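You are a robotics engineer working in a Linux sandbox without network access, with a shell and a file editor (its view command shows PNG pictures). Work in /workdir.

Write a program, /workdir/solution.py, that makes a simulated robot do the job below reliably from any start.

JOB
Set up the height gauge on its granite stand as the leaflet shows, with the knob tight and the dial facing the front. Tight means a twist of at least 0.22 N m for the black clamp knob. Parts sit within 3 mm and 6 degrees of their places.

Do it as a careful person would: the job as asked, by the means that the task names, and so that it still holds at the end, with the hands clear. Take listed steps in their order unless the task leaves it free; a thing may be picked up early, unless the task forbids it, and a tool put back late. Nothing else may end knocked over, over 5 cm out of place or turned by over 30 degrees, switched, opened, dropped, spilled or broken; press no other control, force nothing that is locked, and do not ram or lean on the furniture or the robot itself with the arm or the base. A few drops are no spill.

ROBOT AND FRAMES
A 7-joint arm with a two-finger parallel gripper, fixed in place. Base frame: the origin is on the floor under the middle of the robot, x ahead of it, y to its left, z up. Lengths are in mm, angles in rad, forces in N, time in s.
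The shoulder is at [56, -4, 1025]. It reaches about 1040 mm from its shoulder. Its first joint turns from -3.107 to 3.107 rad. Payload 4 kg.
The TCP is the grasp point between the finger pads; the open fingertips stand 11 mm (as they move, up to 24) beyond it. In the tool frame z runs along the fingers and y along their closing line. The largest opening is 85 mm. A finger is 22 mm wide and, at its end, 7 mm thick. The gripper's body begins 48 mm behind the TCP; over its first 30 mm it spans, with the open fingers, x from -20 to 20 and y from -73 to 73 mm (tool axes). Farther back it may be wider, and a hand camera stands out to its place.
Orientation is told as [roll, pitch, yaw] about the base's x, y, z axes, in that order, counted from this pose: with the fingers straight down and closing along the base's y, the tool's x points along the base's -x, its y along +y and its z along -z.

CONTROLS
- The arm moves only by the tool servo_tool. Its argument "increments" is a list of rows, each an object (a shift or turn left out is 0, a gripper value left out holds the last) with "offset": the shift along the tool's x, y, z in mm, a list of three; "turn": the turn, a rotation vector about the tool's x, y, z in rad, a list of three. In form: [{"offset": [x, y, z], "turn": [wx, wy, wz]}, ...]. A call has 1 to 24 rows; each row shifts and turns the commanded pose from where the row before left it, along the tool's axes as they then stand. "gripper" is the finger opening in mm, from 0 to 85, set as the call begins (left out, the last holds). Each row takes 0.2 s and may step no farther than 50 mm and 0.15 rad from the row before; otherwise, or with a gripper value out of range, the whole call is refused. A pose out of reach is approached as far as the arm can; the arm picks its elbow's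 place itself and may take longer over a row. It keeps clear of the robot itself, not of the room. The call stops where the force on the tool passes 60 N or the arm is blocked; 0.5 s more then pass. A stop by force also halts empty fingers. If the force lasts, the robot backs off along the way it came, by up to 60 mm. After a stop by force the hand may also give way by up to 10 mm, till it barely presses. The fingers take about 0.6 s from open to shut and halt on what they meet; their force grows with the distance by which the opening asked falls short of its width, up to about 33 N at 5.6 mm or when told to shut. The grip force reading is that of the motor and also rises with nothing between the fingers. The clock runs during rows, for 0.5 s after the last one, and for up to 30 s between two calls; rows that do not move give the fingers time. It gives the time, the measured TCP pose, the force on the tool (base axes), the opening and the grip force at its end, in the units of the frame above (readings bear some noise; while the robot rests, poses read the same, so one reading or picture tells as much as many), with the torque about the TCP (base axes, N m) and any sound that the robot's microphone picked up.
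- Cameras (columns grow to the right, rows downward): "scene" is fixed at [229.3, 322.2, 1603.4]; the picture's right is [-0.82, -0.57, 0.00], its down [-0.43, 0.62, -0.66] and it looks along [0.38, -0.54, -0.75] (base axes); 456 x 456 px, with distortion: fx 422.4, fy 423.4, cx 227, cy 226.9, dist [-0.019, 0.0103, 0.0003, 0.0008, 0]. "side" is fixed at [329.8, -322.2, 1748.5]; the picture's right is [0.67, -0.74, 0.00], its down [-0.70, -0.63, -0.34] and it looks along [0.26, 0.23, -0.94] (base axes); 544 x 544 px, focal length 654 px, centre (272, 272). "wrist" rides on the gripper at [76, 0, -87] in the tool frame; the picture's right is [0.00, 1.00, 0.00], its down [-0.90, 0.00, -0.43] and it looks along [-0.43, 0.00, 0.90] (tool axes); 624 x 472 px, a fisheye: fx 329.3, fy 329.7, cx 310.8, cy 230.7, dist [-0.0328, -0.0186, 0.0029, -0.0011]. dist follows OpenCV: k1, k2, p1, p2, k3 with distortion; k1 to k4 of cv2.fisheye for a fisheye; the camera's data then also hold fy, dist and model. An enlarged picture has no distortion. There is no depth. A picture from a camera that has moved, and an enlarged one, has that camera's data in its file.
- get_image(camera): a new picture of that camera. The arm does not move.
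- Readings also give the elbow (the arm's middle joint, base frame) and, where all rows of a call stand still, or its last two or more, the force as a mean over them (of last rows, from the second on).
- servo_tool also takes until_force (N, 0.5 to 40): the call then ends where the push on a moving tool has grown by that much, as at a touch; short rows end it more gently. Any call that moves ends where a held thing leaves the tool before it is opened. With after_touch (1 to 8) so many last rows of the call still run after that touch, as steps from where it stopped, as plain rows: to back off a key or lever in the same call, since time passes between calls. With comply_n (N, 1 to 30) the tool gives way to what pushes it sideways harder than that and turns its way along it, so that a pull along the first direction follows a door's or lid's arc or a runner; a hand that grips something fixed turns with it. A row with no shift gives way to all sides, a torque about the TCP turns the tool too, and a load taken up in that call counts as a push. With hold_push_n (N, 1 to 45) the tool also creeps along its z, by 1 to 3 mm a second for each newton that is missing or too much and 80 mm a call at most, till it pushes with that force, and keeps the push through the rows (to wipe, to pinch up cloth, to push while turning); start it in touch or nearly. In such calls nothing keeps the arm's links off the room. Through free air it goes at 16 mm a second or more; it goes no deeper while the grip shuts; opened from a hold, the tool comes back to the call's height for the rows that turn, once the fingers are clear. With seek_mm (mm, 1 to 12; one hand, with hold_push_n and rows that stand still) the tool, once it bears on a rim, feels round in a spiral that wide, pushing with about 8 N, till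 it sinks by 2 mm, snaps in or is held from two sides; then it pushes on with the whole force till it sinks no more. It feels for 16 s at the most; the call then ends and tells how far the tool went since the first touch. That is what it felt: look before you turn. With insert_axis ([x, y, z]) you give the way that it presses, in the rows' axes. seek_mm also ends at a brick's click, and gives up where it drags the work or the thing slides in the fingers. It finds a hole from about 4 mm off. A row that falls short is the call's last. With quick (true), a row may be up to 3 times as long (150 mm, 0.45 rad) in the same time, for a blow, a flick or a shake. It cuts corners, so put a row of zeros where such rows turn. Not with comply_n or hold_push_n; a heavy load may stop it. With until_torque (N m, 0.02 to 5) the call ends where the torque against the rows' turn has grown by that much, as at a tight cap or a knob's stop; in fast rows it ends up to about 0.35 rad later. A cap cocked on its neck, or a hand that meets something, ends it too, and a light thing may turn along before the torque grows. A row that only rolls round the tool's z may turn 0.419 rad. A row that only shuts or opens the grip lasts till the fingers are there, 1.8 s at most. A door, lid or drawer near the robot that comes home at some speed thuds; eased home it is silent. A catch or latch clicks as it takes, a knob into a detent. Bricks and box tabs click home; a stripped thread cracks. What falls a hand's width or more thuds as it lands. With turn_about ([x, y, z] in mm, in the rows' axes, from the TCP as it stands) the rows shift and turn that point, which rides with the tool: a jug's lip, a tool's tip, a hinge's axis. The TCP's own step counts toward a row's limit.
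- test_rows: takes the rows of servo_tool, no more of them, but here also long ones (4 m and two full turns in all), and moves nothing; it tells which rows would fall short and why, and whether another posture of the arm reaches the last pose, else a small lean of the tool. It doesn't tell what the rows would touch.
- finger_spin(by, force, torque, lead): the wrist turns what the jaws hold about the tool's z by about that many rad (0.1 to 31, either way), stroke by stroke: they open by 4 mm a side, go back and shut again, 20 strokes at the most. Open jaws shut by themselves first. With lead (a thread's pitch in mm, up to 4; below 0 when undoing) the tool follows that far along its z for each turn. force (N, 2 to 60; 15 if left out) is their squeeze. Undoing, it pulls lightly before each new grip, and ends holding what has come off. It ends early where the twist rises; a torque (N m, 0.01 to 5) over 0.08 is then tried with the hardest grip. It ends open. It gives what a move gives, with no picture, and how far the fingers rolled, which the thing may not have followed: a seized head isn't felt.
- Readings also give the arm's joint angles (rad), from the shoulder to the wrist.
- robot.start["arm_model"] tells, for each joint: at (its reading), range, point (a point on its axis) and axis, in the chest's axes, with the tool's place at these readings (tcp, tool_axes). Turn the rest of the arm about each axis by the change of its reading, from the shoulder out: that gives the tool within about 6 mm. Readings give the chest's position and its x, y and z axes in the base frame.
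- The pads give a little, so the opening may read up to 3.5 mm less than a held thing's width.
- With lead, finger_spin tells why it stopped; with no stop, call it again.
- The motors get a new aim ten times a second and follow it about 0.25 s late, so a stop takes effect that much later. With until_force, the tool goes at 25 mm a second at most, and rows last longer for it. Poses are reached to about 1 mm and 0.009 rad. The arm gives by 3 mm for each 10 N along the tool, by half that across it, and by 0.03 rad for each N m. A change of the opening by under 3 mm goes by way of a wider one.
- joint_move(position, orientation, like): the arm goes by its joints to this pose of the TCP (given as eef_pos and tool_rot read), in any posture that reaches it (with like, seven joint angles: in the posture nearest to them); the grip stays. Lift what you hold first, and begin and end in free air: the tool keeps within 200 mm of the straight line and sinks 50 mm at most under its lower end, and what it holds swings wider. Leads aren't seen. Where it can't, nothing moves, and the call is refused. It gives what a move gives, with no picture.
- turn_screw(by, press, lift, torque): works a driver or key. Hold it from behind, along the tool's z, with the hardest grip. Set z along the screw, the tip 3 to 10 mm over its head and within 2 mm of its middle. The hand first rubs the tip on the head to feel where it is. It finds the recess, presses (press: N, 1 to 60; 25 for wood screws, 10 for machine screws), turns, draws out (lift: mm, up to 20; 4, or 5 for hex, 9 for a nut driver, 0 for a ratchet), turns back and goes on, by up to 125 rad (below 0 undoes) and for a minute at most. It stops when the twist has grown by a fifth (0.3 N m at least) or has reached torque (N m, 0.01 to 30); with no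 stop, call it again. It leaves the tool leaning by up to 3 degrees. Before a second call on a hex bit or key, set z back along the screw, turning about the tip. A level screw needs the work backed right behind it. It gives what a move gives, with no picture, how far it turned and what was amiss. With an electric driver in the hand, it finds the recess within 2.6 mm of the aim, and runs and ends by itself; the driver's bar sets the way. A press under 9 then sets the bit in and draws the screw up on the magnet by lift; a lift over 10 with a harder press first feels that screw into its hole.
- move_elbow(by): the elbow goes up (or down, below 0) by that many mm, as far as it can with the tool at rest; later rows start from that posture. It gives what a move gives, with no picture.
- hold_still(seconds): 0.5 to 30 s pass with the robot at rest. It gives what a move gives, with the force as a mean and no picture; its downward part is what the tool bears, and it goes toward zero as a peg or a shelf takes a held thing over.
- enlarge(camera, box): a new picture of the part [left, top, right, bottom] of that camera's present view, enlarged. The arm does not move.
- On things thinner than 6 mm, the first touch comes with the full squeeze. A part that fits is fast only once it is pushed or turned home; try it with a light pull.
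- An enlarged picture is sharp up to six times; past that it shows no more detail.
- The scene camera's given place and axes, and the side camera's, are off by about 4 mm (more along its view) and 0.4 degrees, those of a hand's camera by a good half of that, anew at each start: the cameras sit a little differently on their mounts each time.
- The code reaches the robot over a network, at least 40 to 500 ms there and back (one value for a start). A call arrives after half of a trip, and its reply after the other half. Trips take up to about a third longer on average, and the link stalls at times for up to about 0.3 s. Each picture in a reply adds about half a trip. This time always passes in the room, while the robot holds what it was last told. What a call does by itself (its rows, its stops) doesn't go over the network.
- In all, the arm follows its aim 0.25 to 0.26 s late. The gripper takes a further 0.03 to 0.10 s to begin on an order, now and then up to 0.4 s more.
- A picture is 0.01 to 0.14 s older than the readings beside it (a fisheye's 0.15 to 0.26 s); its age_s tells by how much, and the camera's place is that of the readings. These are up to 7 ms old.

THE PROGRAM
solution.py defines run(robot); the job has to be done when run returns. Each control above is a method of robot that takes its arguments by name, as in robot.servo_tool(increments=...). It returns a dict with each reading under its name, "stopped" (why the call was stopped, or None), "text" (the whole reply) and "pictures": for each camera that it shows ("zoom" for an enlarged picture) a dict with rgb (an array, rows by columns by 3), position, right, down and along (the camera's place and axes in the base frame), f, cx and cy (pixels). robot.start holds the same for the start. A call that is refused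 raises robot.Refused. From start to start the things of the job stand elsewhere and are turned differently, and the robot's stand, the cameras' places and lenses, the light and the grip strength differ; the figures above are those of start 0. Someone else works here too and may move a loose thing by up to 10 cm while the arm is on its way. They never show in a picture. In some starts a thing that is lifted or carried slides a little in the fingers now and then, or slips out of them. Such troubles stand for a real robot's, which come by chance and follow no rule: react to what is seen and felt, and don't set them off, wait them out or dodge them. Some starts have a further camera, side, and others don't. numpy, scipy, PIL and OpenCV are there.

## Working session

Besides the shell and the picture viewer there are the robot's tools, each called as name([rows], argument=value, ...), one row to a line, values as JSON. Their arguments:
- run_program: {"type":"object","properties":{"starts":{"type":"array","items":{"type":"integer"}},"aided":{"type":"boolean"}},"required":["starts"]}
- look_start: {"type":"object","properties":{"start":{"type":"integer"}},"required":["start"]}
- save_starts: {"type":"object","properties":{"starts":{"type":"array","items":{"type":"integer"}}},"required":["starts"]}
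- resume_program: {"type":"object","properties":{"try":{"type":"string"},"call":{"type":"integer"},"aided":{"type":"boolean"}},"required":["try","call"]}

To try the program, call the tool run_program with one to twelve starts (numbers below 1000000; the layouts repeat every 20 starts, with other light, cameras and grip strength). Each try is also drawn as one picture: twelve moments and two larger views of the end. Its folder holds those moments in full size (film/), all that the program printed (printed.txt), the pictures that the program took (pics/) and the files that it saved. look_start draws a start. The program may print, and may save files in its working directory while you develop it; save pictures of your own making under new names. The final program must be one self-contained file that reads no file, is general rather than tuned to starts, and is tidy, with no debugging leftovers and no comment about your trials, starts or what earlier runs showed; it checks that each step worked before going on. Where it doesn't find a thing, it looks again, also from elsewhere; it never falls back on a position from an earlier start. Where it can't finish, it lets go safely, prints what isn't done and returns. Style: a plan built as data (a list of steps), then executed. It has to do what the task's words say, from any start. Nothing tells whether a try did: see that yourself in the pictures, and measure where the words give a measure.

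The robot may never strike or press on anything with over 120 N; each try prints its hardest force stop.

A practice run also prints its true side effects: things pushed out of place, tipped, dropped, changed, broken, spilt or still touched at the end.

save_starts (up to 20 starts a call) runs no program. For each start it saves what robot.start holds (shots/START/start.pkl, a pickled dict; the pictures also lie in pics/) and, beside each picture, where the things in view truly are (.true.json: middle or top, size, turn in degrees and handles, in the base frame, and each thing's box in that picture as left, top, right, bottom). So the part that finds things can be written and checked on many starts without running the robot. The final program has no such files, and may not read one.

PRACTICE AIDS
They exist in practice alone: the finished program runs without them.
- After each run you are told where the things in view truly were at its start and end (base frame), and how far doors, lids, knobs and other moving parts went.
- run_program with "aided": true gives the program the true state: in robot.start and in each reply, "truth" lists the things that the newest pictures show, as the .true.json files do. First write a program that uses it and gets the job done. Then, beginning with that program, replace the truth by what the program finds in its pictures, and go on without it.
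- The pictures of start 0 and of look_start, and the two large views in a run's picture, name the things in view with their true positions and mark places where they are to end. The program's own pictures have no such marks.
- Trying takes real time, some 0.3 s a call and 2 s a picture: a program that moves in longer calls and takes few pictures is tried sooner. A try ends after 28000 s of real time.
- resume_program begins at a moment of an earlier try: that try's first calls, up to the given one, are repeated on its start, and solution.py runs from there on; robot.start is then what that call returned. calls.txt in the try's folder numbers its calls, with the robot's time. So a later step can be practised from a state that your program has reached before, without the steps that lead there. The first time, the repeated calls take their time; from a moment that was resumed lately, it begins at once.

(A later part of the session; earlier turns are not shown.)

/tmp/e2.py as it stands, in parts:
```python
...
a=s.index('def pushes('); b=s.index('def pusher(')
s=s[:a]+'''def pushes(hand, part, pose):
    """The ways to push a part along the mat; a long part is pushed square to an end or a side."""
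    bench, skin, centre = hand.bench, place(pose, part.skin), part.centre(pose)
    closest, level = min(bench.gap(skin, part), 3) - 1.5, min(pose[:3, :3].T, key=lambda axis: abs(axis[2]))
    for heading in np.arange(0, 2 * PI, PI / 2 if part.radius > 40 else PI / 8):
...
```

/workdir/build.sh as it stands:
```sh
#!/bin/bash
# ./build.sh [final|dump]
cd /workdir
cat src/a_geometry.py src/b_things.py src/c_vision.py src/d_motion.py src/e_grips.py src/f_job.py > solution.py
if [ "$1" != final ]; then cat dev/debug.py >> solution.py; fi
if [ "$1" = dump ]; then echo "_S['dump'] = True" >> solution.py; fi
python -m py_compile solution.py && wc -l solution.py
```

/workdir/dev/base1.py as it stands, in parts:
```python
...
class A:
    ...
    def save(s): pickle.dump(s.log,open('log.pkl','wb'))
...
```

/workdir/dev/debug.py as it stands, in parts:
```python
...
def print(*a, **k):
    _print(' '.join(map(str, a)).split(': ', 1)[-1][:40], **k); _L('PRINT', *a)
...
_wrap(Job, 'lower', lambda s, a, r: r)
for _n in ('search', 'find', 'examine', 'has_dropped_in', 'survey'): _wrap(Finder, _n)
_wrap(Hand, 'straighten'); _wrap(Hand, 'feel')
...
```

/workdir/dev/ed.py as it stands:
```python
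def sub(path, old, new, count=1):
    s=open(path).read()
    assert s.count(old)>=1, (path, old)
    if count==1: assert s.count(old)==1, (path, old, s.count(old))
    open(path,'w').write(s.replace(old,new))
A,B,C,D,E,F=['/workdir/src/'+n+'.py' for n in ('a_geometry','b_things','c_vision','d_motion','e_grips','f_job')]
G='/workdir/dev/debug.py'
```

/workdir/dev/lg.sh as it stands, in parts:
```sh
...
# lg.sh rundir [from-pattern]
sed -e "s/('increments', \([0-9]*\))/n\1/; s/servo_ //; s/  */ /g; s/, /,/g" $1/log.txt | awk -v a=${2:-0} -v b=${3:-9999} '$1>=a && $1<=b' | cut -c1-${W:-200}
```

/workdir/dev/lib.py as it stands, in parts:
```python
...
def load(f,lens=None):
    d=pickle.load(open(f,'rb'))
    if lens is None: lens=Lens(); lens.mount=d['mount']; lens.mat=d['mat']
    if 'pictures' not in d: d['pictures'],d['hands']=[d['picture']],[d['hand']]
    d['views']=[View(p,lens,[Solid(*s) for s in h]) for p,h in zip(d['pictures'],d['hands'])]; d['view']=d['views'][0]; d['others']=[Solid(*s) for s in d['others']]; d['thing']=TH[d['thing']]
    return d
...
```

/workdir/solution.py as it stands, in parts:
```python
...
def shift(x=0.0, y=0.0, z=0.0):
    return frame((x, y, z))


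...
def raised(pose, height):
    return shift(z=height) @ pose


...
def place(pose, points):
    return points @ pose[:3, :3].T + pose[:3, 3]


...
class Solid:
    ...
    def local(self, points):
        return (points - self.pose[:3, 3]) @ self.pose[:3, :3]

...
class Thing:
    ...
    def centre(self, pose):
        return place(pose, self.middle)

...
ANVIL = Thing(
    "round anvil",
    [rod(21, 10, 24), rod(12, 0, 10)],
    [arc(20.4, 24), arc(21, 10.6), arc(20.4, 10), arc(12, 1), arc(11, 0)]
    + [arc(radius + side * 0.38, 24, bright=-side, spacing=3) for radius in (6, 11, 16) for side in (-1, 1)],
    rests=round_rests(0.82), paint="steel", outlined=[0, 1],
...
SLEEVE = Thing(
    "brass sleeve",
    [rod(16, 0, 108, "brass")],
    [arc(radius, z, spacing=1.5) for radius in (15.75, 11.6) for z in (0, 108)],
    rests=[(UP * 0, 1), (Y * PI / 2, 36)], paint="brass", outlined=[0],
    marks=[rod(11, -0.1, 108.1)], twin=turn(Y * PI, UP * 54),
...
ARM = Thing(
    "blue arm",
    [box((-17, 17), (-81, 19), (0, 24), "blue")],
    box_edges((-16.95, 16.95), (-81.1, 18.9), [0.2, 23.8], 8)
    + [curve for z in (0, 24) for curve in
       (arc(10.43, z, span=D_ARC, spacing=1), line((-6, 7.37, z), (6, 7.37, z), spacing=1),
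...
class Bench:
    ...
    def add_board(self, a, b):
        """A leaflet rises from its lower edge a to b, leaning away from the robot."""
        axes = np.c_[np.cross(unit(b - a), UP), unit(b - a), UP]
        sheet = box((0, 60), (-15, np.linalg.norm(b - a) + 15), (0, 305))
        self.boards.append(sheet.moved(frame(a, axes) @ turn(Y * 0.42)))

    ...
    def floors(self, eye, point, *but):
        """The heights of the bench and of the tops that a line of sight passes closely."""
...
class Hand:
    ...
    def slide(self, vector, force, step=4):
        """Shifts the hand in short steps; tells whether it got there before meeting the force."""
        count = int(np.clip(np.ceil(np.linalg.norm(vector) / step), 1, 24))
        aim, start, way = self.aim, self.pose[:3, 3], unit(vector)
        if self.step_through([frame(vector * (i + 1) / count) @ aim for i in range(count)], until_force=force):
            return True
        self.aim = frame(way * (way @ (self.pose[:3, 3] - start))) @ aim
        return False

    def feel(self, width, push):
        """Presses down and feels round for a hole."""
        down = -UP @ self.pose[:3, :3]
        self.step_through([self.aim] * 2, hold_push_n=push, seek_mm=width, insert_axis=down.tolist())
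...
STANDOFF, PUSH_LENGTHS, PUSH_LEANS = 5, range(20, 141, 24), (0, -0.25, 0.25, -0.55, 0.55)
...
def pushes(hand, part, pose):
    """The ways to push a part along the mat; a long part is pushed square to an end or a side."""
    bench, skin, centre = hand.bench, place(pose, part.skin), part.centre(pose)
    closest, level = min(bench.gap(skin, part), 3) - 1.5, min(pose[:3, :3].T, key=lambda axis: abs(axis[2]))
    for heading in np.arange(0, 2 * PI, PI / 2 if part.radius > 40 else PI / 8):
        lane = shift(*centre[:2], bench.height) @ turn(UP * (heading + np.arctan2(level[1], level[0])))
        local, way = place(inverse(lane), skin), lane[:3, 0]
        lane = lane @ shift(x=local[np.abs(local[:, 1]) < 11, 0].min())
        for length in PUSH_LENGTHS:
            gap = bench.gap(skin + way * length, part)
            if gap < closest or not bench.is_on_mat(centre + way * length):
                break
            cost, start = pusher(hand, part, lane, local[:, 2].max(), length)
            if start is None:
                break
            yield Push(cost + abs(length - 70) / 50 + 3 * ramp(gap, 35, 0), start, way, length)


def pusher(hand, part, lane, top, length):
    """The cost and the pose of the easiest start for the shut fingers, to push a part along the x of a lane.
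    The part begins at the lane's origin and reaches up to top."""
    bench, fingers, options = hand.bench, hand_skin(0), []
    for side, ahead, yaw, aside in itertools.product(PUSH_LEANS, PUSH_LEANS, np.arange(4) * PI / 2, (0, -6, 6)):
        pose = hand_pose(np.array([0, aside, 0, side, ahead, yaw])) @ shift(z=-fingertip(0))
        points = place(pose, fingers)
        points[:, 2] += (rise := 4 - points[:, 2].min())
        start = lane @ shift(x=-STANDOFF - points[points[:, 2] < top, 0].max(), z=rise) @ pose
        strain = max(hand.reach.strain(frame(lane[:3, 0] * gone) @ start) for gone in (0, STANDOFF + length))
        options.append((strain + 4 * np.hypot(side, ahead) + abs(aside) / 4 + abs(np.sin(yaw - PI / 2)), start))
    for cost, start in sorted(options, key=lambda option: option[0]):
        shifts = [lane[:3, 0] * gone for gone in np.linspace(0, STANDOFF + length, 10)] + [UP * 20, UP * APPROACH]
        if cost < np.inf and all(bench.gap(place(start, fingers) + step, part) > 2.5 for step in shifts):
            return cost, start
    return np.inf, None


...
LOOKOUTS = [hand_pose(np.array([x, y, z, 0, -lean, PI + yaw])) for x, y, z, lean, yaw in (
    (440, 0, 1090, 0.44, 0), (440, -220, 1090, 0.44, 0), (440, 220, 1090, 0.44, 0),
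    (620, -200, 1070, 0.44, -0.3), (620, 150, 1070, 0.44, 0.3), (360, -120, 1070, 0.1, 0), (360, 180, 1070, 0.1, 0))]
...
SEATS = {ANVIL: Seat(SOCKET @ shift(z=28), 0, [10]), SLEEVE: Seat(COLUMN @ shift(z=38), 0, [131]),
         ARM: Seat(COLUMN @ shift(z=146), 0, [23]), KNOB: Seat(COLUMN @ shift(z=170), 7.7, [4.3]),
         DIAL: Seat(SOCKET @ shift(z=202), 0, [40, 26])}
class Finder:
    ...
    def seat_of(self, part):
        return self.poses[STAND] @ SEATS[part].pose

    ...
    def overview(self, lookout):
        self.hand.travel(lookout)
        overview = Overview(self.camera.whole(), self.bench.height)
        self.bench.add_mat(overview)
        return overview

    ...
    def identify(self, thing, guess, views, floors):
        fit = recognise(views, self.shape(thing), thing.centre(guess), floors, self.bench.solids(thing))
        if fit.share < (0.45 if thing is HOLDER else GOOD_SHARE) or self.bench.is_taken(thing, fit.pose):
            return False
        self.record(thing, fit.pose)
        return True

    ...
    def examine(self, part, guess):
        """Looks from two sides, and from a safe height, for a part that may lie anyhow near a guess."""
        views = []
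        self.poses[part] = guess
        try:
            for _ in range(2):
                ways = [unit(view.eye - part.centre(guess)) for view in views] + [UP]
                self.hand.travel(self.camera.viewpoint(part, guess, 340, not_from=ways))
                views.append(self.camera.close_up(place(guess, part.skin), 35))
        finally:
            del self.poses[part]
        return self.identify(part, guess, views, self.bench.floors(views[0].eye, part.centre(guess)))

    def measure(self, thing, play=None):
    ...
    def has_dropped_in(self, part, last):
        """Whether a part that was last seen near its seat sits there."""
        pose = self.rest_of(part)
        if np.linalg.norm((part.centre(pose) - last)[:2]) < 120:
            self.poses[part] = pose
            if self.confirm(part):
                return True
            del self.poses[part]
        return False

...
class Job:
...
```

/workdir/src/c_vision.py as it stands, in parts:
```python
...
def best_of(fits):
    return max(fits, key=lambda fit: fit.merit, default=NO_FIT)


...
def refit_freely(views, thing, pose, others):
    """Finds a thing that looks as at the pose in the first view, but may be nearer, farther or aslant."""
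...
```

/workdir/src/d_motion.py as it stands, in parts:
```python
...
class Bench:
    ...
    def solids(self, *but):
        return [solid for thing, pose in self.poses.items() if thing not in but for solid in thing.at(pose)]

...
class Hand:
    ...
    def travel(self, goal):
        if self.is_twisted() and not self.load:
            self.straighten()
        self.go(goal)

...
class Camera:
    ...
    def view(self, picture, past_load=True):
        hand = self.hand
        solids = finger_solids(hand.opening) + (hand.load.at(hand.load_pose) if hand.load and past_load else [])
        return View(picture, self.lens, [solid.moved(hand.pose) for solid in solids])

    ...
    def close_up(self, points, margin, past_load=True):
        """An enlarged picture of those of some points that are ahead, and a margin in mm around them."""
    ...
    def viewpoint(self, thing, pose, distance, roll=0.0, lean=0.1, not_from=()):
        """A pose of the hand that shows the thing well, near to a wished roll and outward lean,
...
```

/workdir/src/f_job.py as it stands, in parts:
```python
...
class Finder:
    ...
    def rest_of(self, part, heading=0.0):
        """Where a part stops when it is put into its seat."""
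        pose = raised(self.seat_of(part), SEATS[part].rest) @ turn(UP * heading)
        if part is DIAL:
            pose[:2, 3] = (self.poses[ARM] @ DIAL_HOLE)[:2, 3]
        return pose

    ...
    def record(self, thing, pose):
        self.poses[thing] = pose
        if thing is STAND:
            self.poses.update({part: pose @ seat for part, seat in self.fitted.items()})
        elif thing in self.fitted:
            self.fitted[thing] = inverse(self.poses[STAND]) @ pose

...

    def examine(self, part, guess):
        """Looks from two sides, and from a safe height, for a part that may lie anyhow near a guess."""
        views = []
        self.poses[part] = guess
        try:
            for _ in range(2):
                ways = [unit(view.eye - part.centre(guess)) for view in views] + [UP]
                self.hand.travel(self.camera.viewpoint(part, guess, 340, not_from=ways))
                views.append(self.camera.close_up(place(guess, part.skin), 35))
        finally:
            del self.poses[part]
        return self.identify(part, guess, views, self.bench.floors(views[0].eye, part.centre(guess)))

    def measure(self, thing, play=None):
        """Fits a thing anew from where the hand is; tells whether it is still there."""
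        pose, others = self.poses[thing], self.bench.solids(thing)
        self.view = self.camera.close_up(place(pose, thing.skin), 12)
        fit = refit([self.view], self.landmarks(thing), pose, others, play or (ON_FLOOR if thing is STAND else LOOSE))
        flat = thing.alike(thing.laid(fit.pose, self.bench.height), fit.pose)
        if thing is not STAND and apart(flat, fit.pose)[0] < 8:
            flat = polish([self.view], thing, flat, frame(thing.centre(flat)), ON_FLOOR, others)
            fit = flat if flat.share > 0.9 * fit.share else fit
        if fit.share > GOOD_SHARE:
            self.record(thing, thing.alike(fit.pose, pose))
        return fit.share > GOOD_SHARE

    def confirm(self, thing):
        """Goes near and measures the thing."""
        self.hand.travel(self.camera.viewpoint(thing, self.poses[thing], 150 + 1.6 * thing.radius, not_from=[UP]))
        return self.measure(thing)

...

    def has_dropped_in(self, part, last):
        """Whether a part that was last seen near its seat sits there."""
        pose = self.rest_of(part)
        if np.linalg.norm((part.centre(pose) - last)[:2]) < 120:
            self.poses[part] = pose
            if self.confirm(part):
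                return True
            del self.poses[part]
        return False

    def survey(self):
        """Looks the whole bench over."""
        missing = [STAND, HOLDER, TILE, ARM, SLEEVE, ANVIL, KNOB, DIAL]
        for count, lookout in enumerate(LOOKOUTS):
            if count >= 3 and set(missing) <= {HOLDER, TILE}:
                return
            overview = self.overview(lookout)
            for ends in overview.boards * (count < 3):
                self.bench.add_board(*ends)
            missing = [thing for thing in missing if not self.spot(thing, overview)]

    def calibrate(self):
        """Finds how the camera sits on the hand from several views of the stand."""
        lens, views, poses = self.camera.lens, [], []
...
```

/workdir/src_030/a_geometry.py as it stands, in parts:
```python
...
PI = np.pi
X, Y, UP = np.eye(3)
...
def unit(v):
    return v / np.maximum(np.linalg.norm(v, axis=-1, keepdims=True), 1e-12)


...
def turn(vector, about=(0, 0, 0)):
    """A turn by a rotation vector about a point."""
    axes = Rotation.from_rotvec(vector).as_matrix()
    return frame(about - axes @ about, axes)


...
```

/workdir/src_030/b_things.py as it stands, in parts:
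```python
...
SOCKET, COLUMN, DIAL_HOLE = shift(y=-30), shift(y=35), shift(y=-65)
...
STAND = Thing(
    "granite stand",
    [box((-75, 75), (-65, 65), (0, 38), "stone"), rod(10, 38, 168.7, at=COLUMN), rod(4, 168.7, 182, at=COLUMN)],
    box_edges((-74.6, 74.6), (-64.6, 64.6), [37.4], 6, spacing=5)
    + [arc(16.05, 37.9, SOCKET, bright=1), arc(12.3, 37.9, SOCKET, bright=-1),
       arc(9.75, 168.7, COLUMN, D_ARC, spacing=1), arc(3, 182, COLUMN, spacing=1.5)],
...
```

```bash
cd /workdir; n=$(grep -an "FAULT ('sleeve" runs/034_start254/log.txt | head -1 | cut -d: -f1); sed -n "$n,+110p" runs/034_start254/log.txt | grep -av "plan_move\|settled" | awk '$1>=167 && $1<=201' | tr -s ' ' | sed -e "s/('increments', /(/" -e 's/ T \[.*\] w/ w/' | cut -c1-170; python - <<'EOF'
from PIL import Image
import glob
fs=[f for f in sorted(glob.glob('/workdir/runs/034_start254/f*_sleeve_exa.jpg'))][:4]
print(fs)
ims=[Image.open(f).resize((700,350)) for f in fs]
im=Image.new('RGB',(1400,700))
for i,x in enumerate(ims): im.paste(x,(700*(i%2),350*(i//2)))
im.save('/workdir/pics/a.png')
EOF
```

```text
167 380.0 recognise brass sleeve 2 share 0.95 merit 5.46 [ 860.85 -113.22 754.01] yaw -118.5 tilt 89.7 | true [860.0, -114.0, 756.0] -169.0 90 cpu 1.0
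167 380.0 >> is_seated brass sleeve 0
167 380.0 << is_seated False [ 13.8 112.02 -23.74] [-22.28 87.73 22.23] cpu 0.0
167 380.0 >> push_free brass sleeve
167 380.0 >> plan_push brass sleeve
167 380.0 << plan_push cost 7.2 [ 872.05 -199.08 770.23 -0.49 -0.35 1.77] way [-0.19 0.98 0. ] 20 cpu 14.4
168 402.1 . servo_ (19) p [819.0, -126.8, 913.1] F [-0.7, -0.3, -0.8] w 17.7 j [-0.1, -0.2, 0.5, 0.9] 
169 406.5 . servo_ (19) p [873.1, -197.8, 861.3] F [-0.6, 0.8, 0.8] w 17.7 j [-0.0, 0.2, 0.3, 1.1] 
170 408.2 . servo_ (5) p [872.6, -198.4, 824.9] F [0.1, 0.6, -0.8] w 17.7 j [-0.0, 0.2, 0.3, 1.0] 
171 409.7 . servo_ (3) ('gripper', 0.0) p [873.0, -198.1, 825.8] F [0.0, 0.3, -0.5] w 0.0 j [-0.0, 0.2, 0.3, 1.0] 
172 413.1 . servo_ (14) ('until_force', 6) p [873.7, -198.5, 771.1] F [-0.3, 0.1, -0.1] w 0.0 j [-0.0, 0.2, 0.3, 0.9] 
173 415.2 . servo_ (7) ('until_force', 10) p [868.9, -175.1, 773.1] F [-0.5, -1.5, 1.9] w 0.0 j [-0.0, 0.2, 0.4, 0.9] 
174 416.3 . servo_ (2) ('until_force', 6) p [869.8, -178.7, 770.8] F [0.9, 0.3, -0.5] w 0.0 j [-0.0, 0.2, 0.4, 0.9] 
175 417.9 . servo_ (5) p [870.0, -179.7, 826.9] F [-0.6, 0.4, -0.5] w 0.0 j [-0.0, 0.2, 0.4, 1.0] 
176 419.6 . servo_ (3) ('gripper', 50.0) p [869.3, -179.4, 825.9] F [-0.1, 0.6, -0.3] w 50.1 j [-0.0, 0.2, 0.4, 1.0] 
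176 419.6 >> find brass sleeve
176 419.6 >> examine brass sleeve
177 422.0 . servo_ (5) p [869.4, -179.4, 860.9] F [0.3, 0.4, 0.4] w 50.1 j [-0.0, 0.2, 0.4, 1.0] 
178 424.9 . servo_ (11) p [733.1, -116.5, 957.6] F [-0.4, -0.7, 1.2] w 50.1 j [-0.3, -0.2, 0.2, 0.4] 
181 431.4 . servo_ (21) p [755.0, -83.0, 964.6] F [0.1, -0.7, 0.0] w 50.1 j [-0.4, -0.6, 0.6, 0.9] 
182 436.3 . servo_ (21) p [776.1, -48.7, 973.1] F [0.3, -0.2, -0.8] w 50.1 j [-0.3, -0.9, 0.8, 1.3] 
184 437.5 recognise brass sleeve 2 share 0.90 merit 4.92 [ 860.66 -109.47 753.81] yaw -134.8 tilt 89.9 | true [860.0, -110.0, 755.0] -169.0 90 cpu 0.9
184 437.5 >> is_seated brass sleeve 0
184 437.5 << is_seated False [ 10.25 110.79 -23.78] [-22.2 87.93 22.21] cpu 0.0
184 437.5 >> push_free brass sleeve
184 437.5 >> plan_push brass sleeve
184 437.5 << plan_push cost 7.4 [835.04 -40.59 769.11 0.05 -0.25 3.33] way [ 0.19 -0.98 0. ] 44 cpu 14.0
185 455.1 . move_e ('by', 40.143041120364614) p [776.0, -49.4, 973.3] F [0.0, -0.5, 0.6] w 50.1 j [-0.2, -0.3, 0.3, 1.2] 
186 460.7 . servo_ (23) p [827.2, -39.7, 929.0] F [-0.5, 0.8, 0.4] w 50.1 j [-0.1, -0.0, -0.0, 1.4] 
187 463.0 . servo_ (7) p [834.4, -40.3, 823.8] F [0.2, -0.2, -0.7] w 50.1 j [-0.1, -0.0, -0.0, 1.2] 
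188 464.6 . servo_ (3) ('gripper', 0.0) p [834.4, -40.2, 824.1] F [0.1, 1.0, -0.3] w 0.0 j [-0.1, -0.0, -0.0, 1.2] 
189 468.1 . servo_ (14) ('until_force', 6) p [835.2, -40.4, 768.8] F [-0.4, 0.1, 0.3] w 0.0 j [-0.1, -0.0, -0.0, 1.0] 
190 471.4 . servo_ (13) ('until_force', 10) p [844.2, -89.5, 768.9] F [-0.4, 0.1, 0.3] w 0.0 j [-0.2, -0.1, -0.0, 1.1] 
191 472.4 . servo_ (2) ('until_force', 6) p [843.4, -84.5, 770.0] F [-0.4, 0.0, 0.9] w 0.0 j [-0.2, -0.1, -0.0, 1.1] 
192 474.1 . servo_ (5) p [842.8, -84.1, 823.7] F [-0.1, 0.6, -0.7] w 0.0 j [-0.1, -0.0, -0.0, 1.2] 
193 475.8 . servo_ (3) ('gripper', 50.0) p [842.9, -84.2, 824.1] F [0.2, -0.6, -0.3] w 50.9 j [-0.1, -0.0, -0.0, 1.2] 
193 475.8 >> find brass sleeve
193 475.8 >> examine brass sleeve
194 478.4 . servo_ (7) p [817.0, -89.3, 925.7] F [0.3, -0.7, -0.3] w 50.9 j [-0.2, -0.1, -0.0, 1.4] 
195 481.8 . servo_ (14) p [758.4, -93.7, 955.7] F [-0.3, -0.2, 0.5] w 50.9 j [-0.2, -0.1, 0.3, 0.5] 
198 487.5 . servo_ (17) p [750.3, -131.6, 955.4] F [0.2, -0.3, -0.5] w 50.9 j [-0.1, 0.1, -0.2, 0.5] 
199 491.6 . servo_ (17) p [744.0, -167.6, 955.3] F [-0.1, -0.1, -0.6] w 50.9 j [-0.1, 0.3, -0.5, 0.5] 
201 492.7 recognise brass sleeve 2 share 0.97 merit 5.11 [ 871.93 -150.93 754.24] yaw -169.5 tilt 90.0 | true [872.0, -152.0, 755.0] -165.0 90 cpu 1.0
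201 492.7 >> is_seated brass sleeve 0
201 492.7 << is_seated False [139.42 188.72 -23.32] [ 108.64 31.92 -108.66] cpu 0.0
201 492.7 >> pick brass sleeve
201 492.7 >> grip brass sleeve
['/workdir/runs/034_start254/f167_sleeve_exa.jpg', '/workdir/runs/034_start254/f184_sleeve_exa.jpg', '/workdir/runs/034_start254/f201_sleeve_exa.jpg', '/workdir/runs/034_start254/f236_sleeve_exa.jpg']
```

View /workdir/pics/a.png

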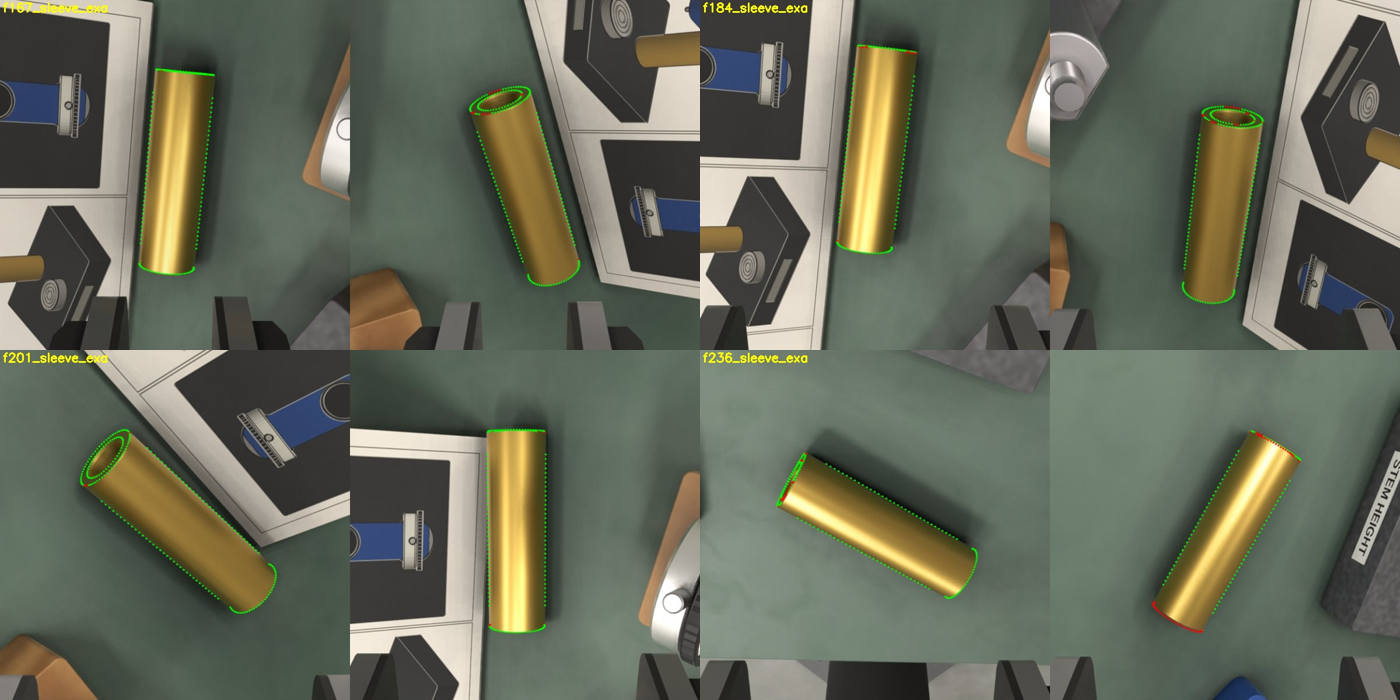

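```bash
cd /workdir; cp -r src src_034; cat > /tmp/e3.py <<'EOF'
exec(open('/workdir/dev/ed.py').read())
sub(E,'''pusher(hand, part, lane, local[:, 2].max(), length)''','''pusher(hand, part, lane, np.abs(local[:, 1:]).max(0), length)''')
sub(E,'''def pusher(hand, part, lane, top, length):''','''def pusher(hand, part, lane, extent, length):''')
sub(E,'''    The part begins at the lane's origin and reaches up to top."""''','''    The part begins at the lane's origin; its extent is that to each side, and upward."""''')
sub(E,'''        start = lane @ shift(x=-STANDOFF - points[points[:, 2] < top, 0].max(), z=rise) @ pose
''','''        front = points[(np.abs(points[:, 1:]) < extent).all(1), 0].max(initial=0)
        start = lane @ shift(x=-STANDOFF - front, z=rise) @ pose
''')
sub(F,'''        return self.identify(part, guess, views, self.bench.floors(views[0].eye, part.centre(guess)))
''','''        floors, lowest = self.bench.floors(views[0].eye, part.centre(guess)), place(guess, part.skin)[:, 2].min()
        return self.identify(part, guess, views, floors + [lowest] * int(lowest > max(floors) + 60))
''')
sub(F,'''        """Whether a part that was last seen near its seat sits there."""
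''','''        """Whether a part that was last seen near its seat sits there, or has caught on the column's tip."""
''')
sub(F,'''                return True
            del self.poses[part]
        return False

    def survey''','''                return True
            del self.poses[part]
            with contextlib.suppress(Trouble):
                return part in (SLEEVE, ARM) and self.examine(part, raised(pose, SEATS[part].entries[0] - 10))
        return False

    def survey''')
EOF
python /tmp/e3.py; grep -n "get_image\|hold_still" runs/034_start246/calls.txt | sed -n 1,3p; sed -n 134,146p runs/034_start246/calls.txt
./build.sh; cat >> solution.py <<'EOF'
_fm = Job.find_missing
def _fm2(self):
    self.poses.pop(SLEEVE, None); self.bench.last_seen[SLEEVE] = self.finder.seat_of(SLEEVE)[:3, 3] + [40, 0, 180]
PLAN = PLAN[:2] + [("x", _fm2, ())] + PLAN[4:5]
EOF
```

```text
5:5 14.5 s hold_still
6:6 14.6 s get_image
16:16 35.6 s hold_still
134 263.9 s servo_tool
135 265.0 s hold_still
136 265.1 s enlarge
137 267.0 s servo_tool
138 268.6 s servo_tool
139 270.9 s servo_tool
140 272.3 s servo_tool
141 273.9 s servo_tool
142 278.9 s servo_tool
143 280.1 s hold_still
144 280.2 s enlarge
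145 285.3 s servo_tool
146 286.4 s hold_still
2119 solution.py
```

```bash
cd /workdir; ./build.sh; python - <<'EOF'
import pickle, numpy as np
d=pickle.load(open('/workdir/runs/034_start246/f147_ov.pkl','rb'))
s=f'''
def _restore(self):
    th = {{t.name: t for t in _N}}; lens = self.finder.camera.lens
    lens.mount = np.array({d['mount'].tolist()}); lens.mat = np.array({np.array(d['mat']).tolist()}); self.bench.height = {d['height']}
    self.poses.update({{th[k]: np.array(v) for k, v in { {k:v.tolist() for k,v in d['poses'].items()} }.items()}})
    self.bench.last_seen.update({{th[k]: np.array(v) for k, v in { {k:v.tolist() for k,v in d['last'].items()} }.items()}})
    self.finder.fitted[ANVIL] = SEATS[ANVIL].pose
    o = self.finder.overview(LOOKOUTS[0])
    for ends in o.boards: self.bench.add_board(*ends)
PLAN = [("restore", _restore, ())] + PLAN[4:5]
'''
open('/workdir/solution.py','a').write(s); open('/workdir/dev/restore246.py','w').write(s)
EOF
python -m py_compile solution.py
```

```text
2119 solution.py
```

resume_program(try="runs/034_start246", call=141, aided=true)

```text
start 246: the program ran to its end; ended at 2323 s after 735 calls; force stops 0; side effects: none; picture: runs/035_start246/film.png
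truly, at the start (base frame, mm): granite gauge stand middle [703.0, -44.0, 831.0], turned -112.0 degrees; round anvil middle [766.0, 99.0, 752.0], turned 178.0 degrees; brass height sleeve middle [551.0, -100.0, 794.0], turned -48.0 degrees; blue gauge arm middle [536.0, 25.0, 752.0], turned -96.0 degrees; dial gauge middle [711.0, -236.0, 801.0], turned -107.0 degrees; black clamp knob middle [609.0, -230.0, 751.0], turned 48.0 degrees; blue hose plug middle [525.0, 395.0, 748.0], turned -176.0 degrees; green hose plug middle [575.0, 395.0, 748.0], turned -176.0 degrees; red hose plug middle [625.0, 395.0, 748.0], turned -176.0 degrees; anvil holder middle [570.0, 140.0, 747.0], turned -90.0 degrees; yellow hose plug middle [675.0, 395.0, 748.0], turned -176.0 degrees
truly, at the end (base frame, mm): granite gauge stand middle [703.0, -44.0, 831.0], turned -112.0 degrees; round anvil middle [675.0, -32.0, 780.0], turned -90.0 degrees; brass height sleeve middle [757.0, -50.0, 953.0], turned -43.0 degrees; blue gauge arm middle [536.0, 25.0, 752.0], turned -96.0 degrees; dial gauge middle [711.0, -236.0, 801.0], turned -107.0 degrees; black clamp knob middle [609.0, -230.0, 751.0], turned 48.0 degrees; blue hose plug middle [525.0, 395.0, 748.0], turned -176.0 degrees; anvil holder middle [570.0, 140.0, 747.0], turned -90.0 degrees; green hose plug middle [575.0, 395.0, 748.0], turned -176.0 degrees; red hose plug middle [625.0, 395.0, 748.0], turned -176.0 degrees; yellow hose plug middle [675.0, 395.0, 748.0], turned -176.0 degrees
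the brass sleeve is not found
the brass sleeve is not found
the brass sleeve is not found
the brass sleeve is not found
the brass sleeve is not found
put the sleeve over the column
```

```bash
cd /workdir; head -40 runs/035_start246/log.txt | tr -s ' ' | sed -e "s/('increments', /(/" -e 's/ T \[.*\] w/ w/' | cut -c1-170; ls runs/035_start246 | head -8
```

```text
 1 278.9 . servo_ (15) p [439.3, 2.8, 1088.5] F [0.3, 0.5, -0.6] w 18.2 j [-0.2, -0.2, -0.0, 0.9] 
 3 280.1 >> fit brass sleeve
 3 280.1 >> find brass sleeve
 3 280.1 >> search brass sleeve
 3 280.1 >> has_dropped_in brass sleeve
 4 285.8 . servo_ (23) p [673.1, -58.3, 959.1] F [0.3, -0.5, 0.0] w 18.2 j [-0.1, 0.0, -0.0, 0.6] 
 6 286.9 FIT FAILED brass sleeve 0.09 n 16 [735.41 -57.09 832.27] yaw -112.6 tilt 0.1 | true [756.0, -49.0, 953.0] -41.0 25
 6 286.9 >> examine brass sleeve
 7 289.8 . servo_ (6) p [642.2, -56.0, 1022.0] F [0.1, -0.8, -0.1] w 18.2 j [-0.1, 0.0, -0.0, 0.7] 
 8 294.2 . servo_ (19) p [629.8, -32.9, 1089.9] F [-0.2, -0.3, 0.1] w 18.2 j [-0.2, -0.2, 0.1, 0.8] 
 9 298.7 . servo_ (19) p [619.1, -10.2, 1155.7] F [0.5, -0.1, 0.0] w 18.2 j [-0.4, -0.5, 0.3, 0.9] 
 12 304.2 . servo_ (17) p [614.9, -47.4, 1154.9] F [0.0, -0.2, -0.2] w 18.2 j [-0.4, -0.3, 0.1, 0.9] 
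 13 308.2 . servo_ (17) p [612.4, -83.9, 1153.9] F [-0.1, 0.1, -1.0] w 18.2 j [-0.3, -0.1, -0.0, 0.9] 
 15 309.5 recognise brass sleeve 2 share 0.34 merit 1.16 [775.42 -60.46 919.07] yaw -41.0 tilt 110.2 | true [756.0, -49.0, 953.0] -41.0 25 cpu 6.1
 16 319.9 . servo_ (17) p [704.8, -52.7, 1089.4] F [0.4, -0.6, 0.7] w 18.2 j [-0.3, -0.4, 0.2, 1.1] 
 18 321.0 >> examine brass sleeve
 19 328.6 . servo_ (22) p [707.4, 24.9, 1004.5] F [0.2, -0.4, 0.5] w 18.2 j [-0.3, -0.7, 0.6, 0.9] 
 22 334.9 . servo_ (21) p [723.0, -13.8, 1012.3] F [0.6, -1.2, 0.1] w 18.2 j [-0.2, -0.3, 0.3, 1.0] 
 23 339.7 . servo_ (21) p [737.8, -53.4, 1018.1] F [0.7, -0.1, 0.2] w 18.2 j [-0.1, 0.0, -0.0, 1.2] 
 25 340.9 recognise brass sleeve 2 share 0.20 merit 0.32 [798.65 5.53 760.39] yaw 133.0 tilt 80.0 | true [756.0, -49.0, 953.0] -41.0 25 cpu 1.6
 25 340.9 >> examine brass sleeve
 26 347.3 . servo_ (19) p [694.5, -28.8, 1006.2] F [-0.6, 0.1, -0.2] w 18.2 j [-0.2, -0.3, 0.3, 0.8] 
 27 351.8 . servo_ (19) p [652.0, -4.1, 996.5] F [-0.2, 0.4, 0.4] w 18.2 j [-0.4, -0.5, 0.6, 0.5] 
 30 357.7 . servo_ (19) p [656.8, -44.9, 1000.8] F [0.4, -0.4, -0.5] w 18.2 j [-0.3, -0.3, 0.2, 0.6] 
 31 362.2 . servo_ (19) p [662.7, -81.8, 1004.6] F [0.0, -0.5, 0.1] w 18.2 j [-0.1, 0.1, -0.1, 0.7] 
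 33 363.3 recognise brass sleeve 2 share 0.22 merit 0.42 [799.89 -99.08 790.74] yaw -119.8 tilt 57.9 | true [756.0, -49.0, 953.0] -41.0 25 cpu 2.7
 34 371.3 . servo_ (22) p [440.4, 1.0, 1089.7] F [-0.1, 0.2, -0.3] w 18.2 j [-0.2, -0.2, -0.0, 0.9] 
 36 372.4 >> examine brass sleeve
 37 378.8 . servo_ (16) p [415.8, -153.3, 1029.9] F [0.6, 0.2, -0.1] w 18.2 j [-0.5, -0.0, -0.1, 0.7] 
 38 382.6 . servo_ (16) p [389.5, -305.8, 968.0] F [-0.5, 0.0, -0.9] w 18.2 j [-0.7, 0.1, -0.2, 0.5] 
 41 389.0 . servo_ (21) p [413.5, -273.5, 967.2] F [0.1, -0.8, 0.6] w 18.2 j [-0.8, -0.1, 0.1, 0.5] 
 42 393.8 . servo_ (21) p [437.8, -242.3, 967.3] F [-0.4, 0.1, -0.2] w 18.2 j [-1.0, -0.5, 0.3, 0.5] 
 44 394.9 recognise brass sleeve 2 share 0.38 merit 1.07 [ 495.38 -339.45 752.94] yaw -178.1 tilt 87.3 | true [756.0, -49.0, 953.0] -41.0 25 cpu 3.3
 44 394.9 >> examine brass sleeve
 45 402.4 . servo_ (16) p [497.1, 50.2, 975.5] F [0.3, 0.1, -0.9] w 18.2 j [-0.2, -0.6, 0.5, 1.1] 
 46 406.1 . servo_ (15) p [554.7, 325.1, 980.2] F [0.0, 0.6, 0.2] w 18.2 j [0.4, -0.5, 0.4, 1.7] 
 49 412.9 . servo_ (23) p [430.1, 196.2, 969.2] F [0.3, 0.0, 0.4] w 18.2 j [0.2, -0.3, -0.0, 0.5] 
 51 414.0 recognise brass sleeve 2 share 0.35 merit 0.93 [494.13 283.75 756.53] yaw -74.4 tilt 90.0 | true [756.0, -49.0, 953.0] -41.0 25 cpu 3.4
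 52 422.7 . servo_ (22) p [439.3, -220.9, 1089.6] F [-0.1, 0.2, -0.3] w 18.2 j [-0.4, 0.3, -0.4, 1.0] 
 54 423.9 >> examine brass sleeve
calls.txt
f006_sleeve_fit.jpg
f015_sleeve_exa.jpg
f015_sleeve_exa.pkl
f025_sleeve_exa.jpg
f025_sleeve_exa.pkl
f033_sleeve_exa.jpg
f033_sleeve_exa.pkl
```

View /workdir/runs/035_start246/f015_sleeve_exa.jpg

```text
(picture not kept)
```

```bash
cd /workdir; sed -n 245,334p src/c_vision.py
```

```text
ON_FLOOR = (20, 20, 0.3, 0.002, 0.002, 0.5)
LOOSE = (20, 20, 2, 0.1, 0.1, 0.5)
IN_HAND = (5, 0.5, 5, 0.015, 0.1, 0.015)
ROLLING = (5, 0.5, 5, 0.05, 0.1, 0.05)
UNMOVED = (0.5, 0.5, 0.5, 0.005, 0.005, 0.005)
FREE = (20, 20, 20, 0.5, 0.5, 0.5)

Fit = namedtuple("Fit", "merit share pose")
NO_FIT = Fit(0, 0, None)


def best_of(fits):
    return max(fits, key=lambda fit: fit.merit, default=NO_FIT)


def unless_beaten(kept, fits):
    """Keeps a fit unless another is clearly better."""
    best = best_of(fits)
    return best if best.merit > 1.05 * kept.merit else kept


def explore(views, thing, pose, axes, reach, blur, others=(), count=2):
    """Shifts and turns a pose within a reach; gives those whose edges run best along the pictures'."""
    twists = SCATTER * reach
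    turns = Rotation.from_rotvec(twists[:, 3:]).as_matrix().transpose(0, 2, 1) @ axes[:3, :3].T
    origins, scores = place(axes, twists[:, None, :3]), np.zeros(len(twists))
    for view in views:
        points, tangents, _ = thing.edges(pose, view.eye)
        keep = np.flatnonzero(view.shows(points, others))
        if len(keep) >= 10:
            keep = keep[::len(keep) // 100 + 1]
            field = cv2.GaussianBlur(view.field, (0, 0), blur / view.pixel_size(points.mean(0)))
            moved = place(inverse(axes), points[keep]) @ turns + origins
            run = unit(view.project(moved + tangents[keep] @ axes[:3, :3] @ turns * 0.1) - view.project(moved))
            cosine, sine = np.moveaxis(view.sample(field, moved), -1, 0)
            scores += (cosine * (run[..., 0] ** 2 - run[..., 1] ** 2) + sine * 2 * run.prod(-1)).mean(1)
    poses, size = [], np.r_[[1] * 3, [thing.radius / 2] * 3]
    for _ in range(count):
        best = twists[scores.argmax()]
        poses.append(axes @ twist(best) @ inverse(axes) @ pose)
        scores[np.linalg.norm((twists - best) * size, axis=1) < 3 * blur] = -np.inf
    return poses


def polish(views, thing, pose, axes, play, others=()):
    """Fits a pose that is nearly right, and rates it."""
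    pose = fit_edges(views, thing, pose, axes, play, others, (2, 2, 1.5, 1.5, 1, 1, 0.7))
    share, hits = edge_quality(views, thing, pose, others)
    return Fit(share * hits ** 0.3, share, pose)


def refit(views, thing, pose, others, play=LOOSE, leeway=6):
    """Finds a resting thing close to a known pose."""
    axes = frame(thing.centre(pose))
    poses = explore(views, thing, pose, axes, (leeway, leeway, 0, 0, 0, 0.13), 0.7, others)
    kept, *fits = (polish(views, thing, near, axes, play, others) for near in [pose] + poses)
    return unless_beaten(kept, fits)


def refit_freely(views, thing, pose, others):
    """Finds a thing that looks as at the pose in the first view, but may be nearer, farther or aslant."""
    along = unit(thing.centre(pose) - views[0].eye)
    axes = frame(thing.centre(pose)) @ turn(swing(-UP, along))
    fits = []
    for rough in explore(views, thing, pose, axes, (4, 4, 35, 0.6, 0.6, 0.15), 2, others, 3):
        axes = frame(thing.centre(rough))
        near, = explore(views, thing, rough, axes, (3, 3, 5, 0.15, 0.15, 0.1), 1, others, 1)
        fits.append(polish(views, thing, near, axes, FREE, others))
    return best_of(fits)


def likely_poses(views, thing, spot, floor):
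    """The resting poses whose looks fit best, a few for each way to rest."""
    guesses, kept = match_looks(thing, views, spot, floor), []
    for guess in guesses:
        alike = [other.pose for other in kept if other.kind == guess.kind]
        if (guess.colour > 0.45 and guess.merit > guesses[0].merit - 0.25 and len(alike) < 3
                and all(apart(guess.pose, other)[1] > 0.3 for other in alike)):
            kept.append(guess)
    return kept


def find_stem(views, pose, others):
    """Fits a dial gauge that lies flat, trying either side up and every heading of its stem."""
    poses = [pose]
    for side in (pose, pose @ turn(UP * PI, Y * -0.5)):
        poses += explore(views, DIAL, side, side @ FACING, (0.5, 0.5, 0.5, 0, 0, PI), 0.7, others, 3)
    return best_of(polish(views, DIAL, pose, frame(DIAL.centre(pose)), LOOSE, others) for pose in poses)
```

```bash
cd /workdir; cat > /tmp/e4.py <<'EOF'
exec(open('/workdir/dev/ed.py').read())
s=open(F).read()
a=s.index('    def examine(self'); b=s.index('    def measure(self')
s=s[:a]+'''    def two_views(self, part, guess):
        """Close-ups from two sides, and from a safe height, of the place where a part is guessed to be."""
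        views = []
        self.poses[part] = guess
        try:
            for _ in range(2):
                ways = [unit(view.eye - part.centre(guess)) for view in views] + [UP]
                self.hand.travel(self.camera.viewpoint(part, guess, 340, not_from=ways))
                views.append(self.camera.close_up(place(guess, part.skin), 35))
        finally:
            del self.poses[part]
        return views

    def examine(self, part, guess):
        """Looks for a part that may lie anyhow near a guess."""
        views = self.two_views(part, guess)
        return self.identify(part, guess, views, self.bench.floors(views[0].eye, part.centre(guess)))

'''+s[b:]
a=s.index('    def has_dropped_in(self'); b=s.index('    def survey(self')
s=s[:a]+'''    def has_dropped_in(self, part, last):
        """Whether a part that was last seen near its seat sits there, or has caught on the way."""
        pose = self.rest_of(part)
        if np.linalg.norm((part.centre(pose) - last)[:2]) < 120:
            self.poses[part] = pose
            if self.confirm(part):
                return True
            del self.poses[part]
            with contextlib.suppress(Trouble):
                return part in (SLEEVE, ARM) and self.hangs_on_column(part)
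        return False

    def hangs_on_column(self, part):
        """Whether a part hangs aslant on the tip of the column."""
        tip, others = self.poses[STAND] @ COLUMN @ shift(z=165), self.bench.solids(part)
        views = self.two_views(part, tip)
        fit = best_of(refit_freely(views, part, tip @ turn(UP * heading) @ turn(X * 0.35), others)
                      for heading in np.arange(24) * PI / 12)
        if fit.share > 0.7:
            self.record(part, fit.pose)
        return fit.share > 0.7

'''+s[b:]
open(F,'w').write(s)
sub(G,"for _n in ('search', 'find',","for _n in ('hangs_on_column', 'search', 'find',")
EOF
python /tmp/e4.py; cat > /tmp/t.py <<'EOF'
exec(open('/workdir/dev/lib.py').read())
d=load('/workdir/runs/035_start246/f015_sleeve_exa.pkl'); st=pickle.load(open('/workdir/runs/034_start246/f147_ov.pkl','rb'))['poses']['granite stand']
tip=st@COLUMN@shift(z=165); t=time.time()
for part in (SLEEVE,ARM):
    fits=[refit_freely(d['views'],part,tip@turn(UP*h)@turn(X*.35),d['others']) for h in np.arange(24)*PI/12]
    print(np.array([f.share for f in fits])); f=best_of(fits); print(f.share,part.centre(f.pose),np.degrees(np.arccos(f.pose[2,2])),time.time()-t)
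EOF
python /tmp/t.py
```

```text
[0.19 0.19 0.23 0.18 0.22 0.21 0.22 0.26 0.35 0.35 0.28 0.29 0.35 0.83 0.83 0.84 0.83 0.83 0.5  0.38 0.23 0.27 0.23 0.18]
0.8356164383561644 [756.42 -48.95 953.01] 24.48673891494522 10.151367664337158
[0.17 0.14 0.16 0.16 0.16 0.16 0.16 0.14 0.19 0.2  0.17 0.23 0.36 0.28 0.27 0.31 0.23 0.25 0.25 0.19 0.15 0.14 0.23 0.16]
0.3550488599348534 [791.54 -56.17 873.82] 63.51792941468186 20.02964758872986
```

```bash
cd /workdir; ./build.sh; cat dev/restore246.py >> solution.py; echo "_S['cap'] = 130" >> solution.py
```

```text
2133 solution.py
```

resume_program(try="runs/034_start246", call=141, aided=true)

```text
start 246: the program ran to its end; ended at 384 s after 51 calls; force stops 0; side effects: none; picture: runs/036_start246/film.png
truly, at the start (base frame, mm): granite gauge stand middle [703.0, -44.0, 831.0], turned -112.0 degrees; round anvil middle [766.0, 99.0, 752.0], turned 178.0 degrees; brass height sleeve middle [551.0, -100.0, 794.0], turned -48.0 degrees; blue gauge arm middle [536.0, 25.0, 752.0], turned -96.0 degrees; dial gauge middle [711.0, -236.0, 801.0], turned -107.0 degrees; black clamp knob middle [609.0, -230.0, 751.0], turned 48.0 degrees; blue hose plug middle [525.0, 395.0, 748.0], turned -176.0 degrees; green hose plug middle [575.0, 395.0, 748.0], turned -176.0 degrees; red hose plug middle [625.0, 395.0, 748.0], turned -176.0 degrees; anvil holder middle [570.0, 140.0, 747.0], turned -90.0 degrees; yellow hose plug middle [675.0, 395.0, 748.0], turned -176.0 degrees
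truly, at the end (base frame, mm): granite gauge stand middle [703.0, -44.0, 831.0], turned -112.0 degrees; round anvil middle [675.0, -32.0, 780.0], turned -90.0 degrees; brass height sleeve middle [735.0, -57.0, 832.0], turned -139.0 degrees; blue gauge arm middle [536.0, 25.0, 752.0], turned -96.0 degrees; dial gauge middle [711.0, -236.0, 801.0], turned -107.0 degrees; black clamp knob middle [609.0, -230.0, 751.0], turned 48.0 degrees; gauge holder middle [711.0, -237.0, 764.0], turned -107.0 degrees; leaflet middle [945.0, -22.0, 873.0], turned -89.0 degrees; anvil holder middle [570.0, 140.0, 747.0], turned -90.0 degrees
The height gauge is set up.
```

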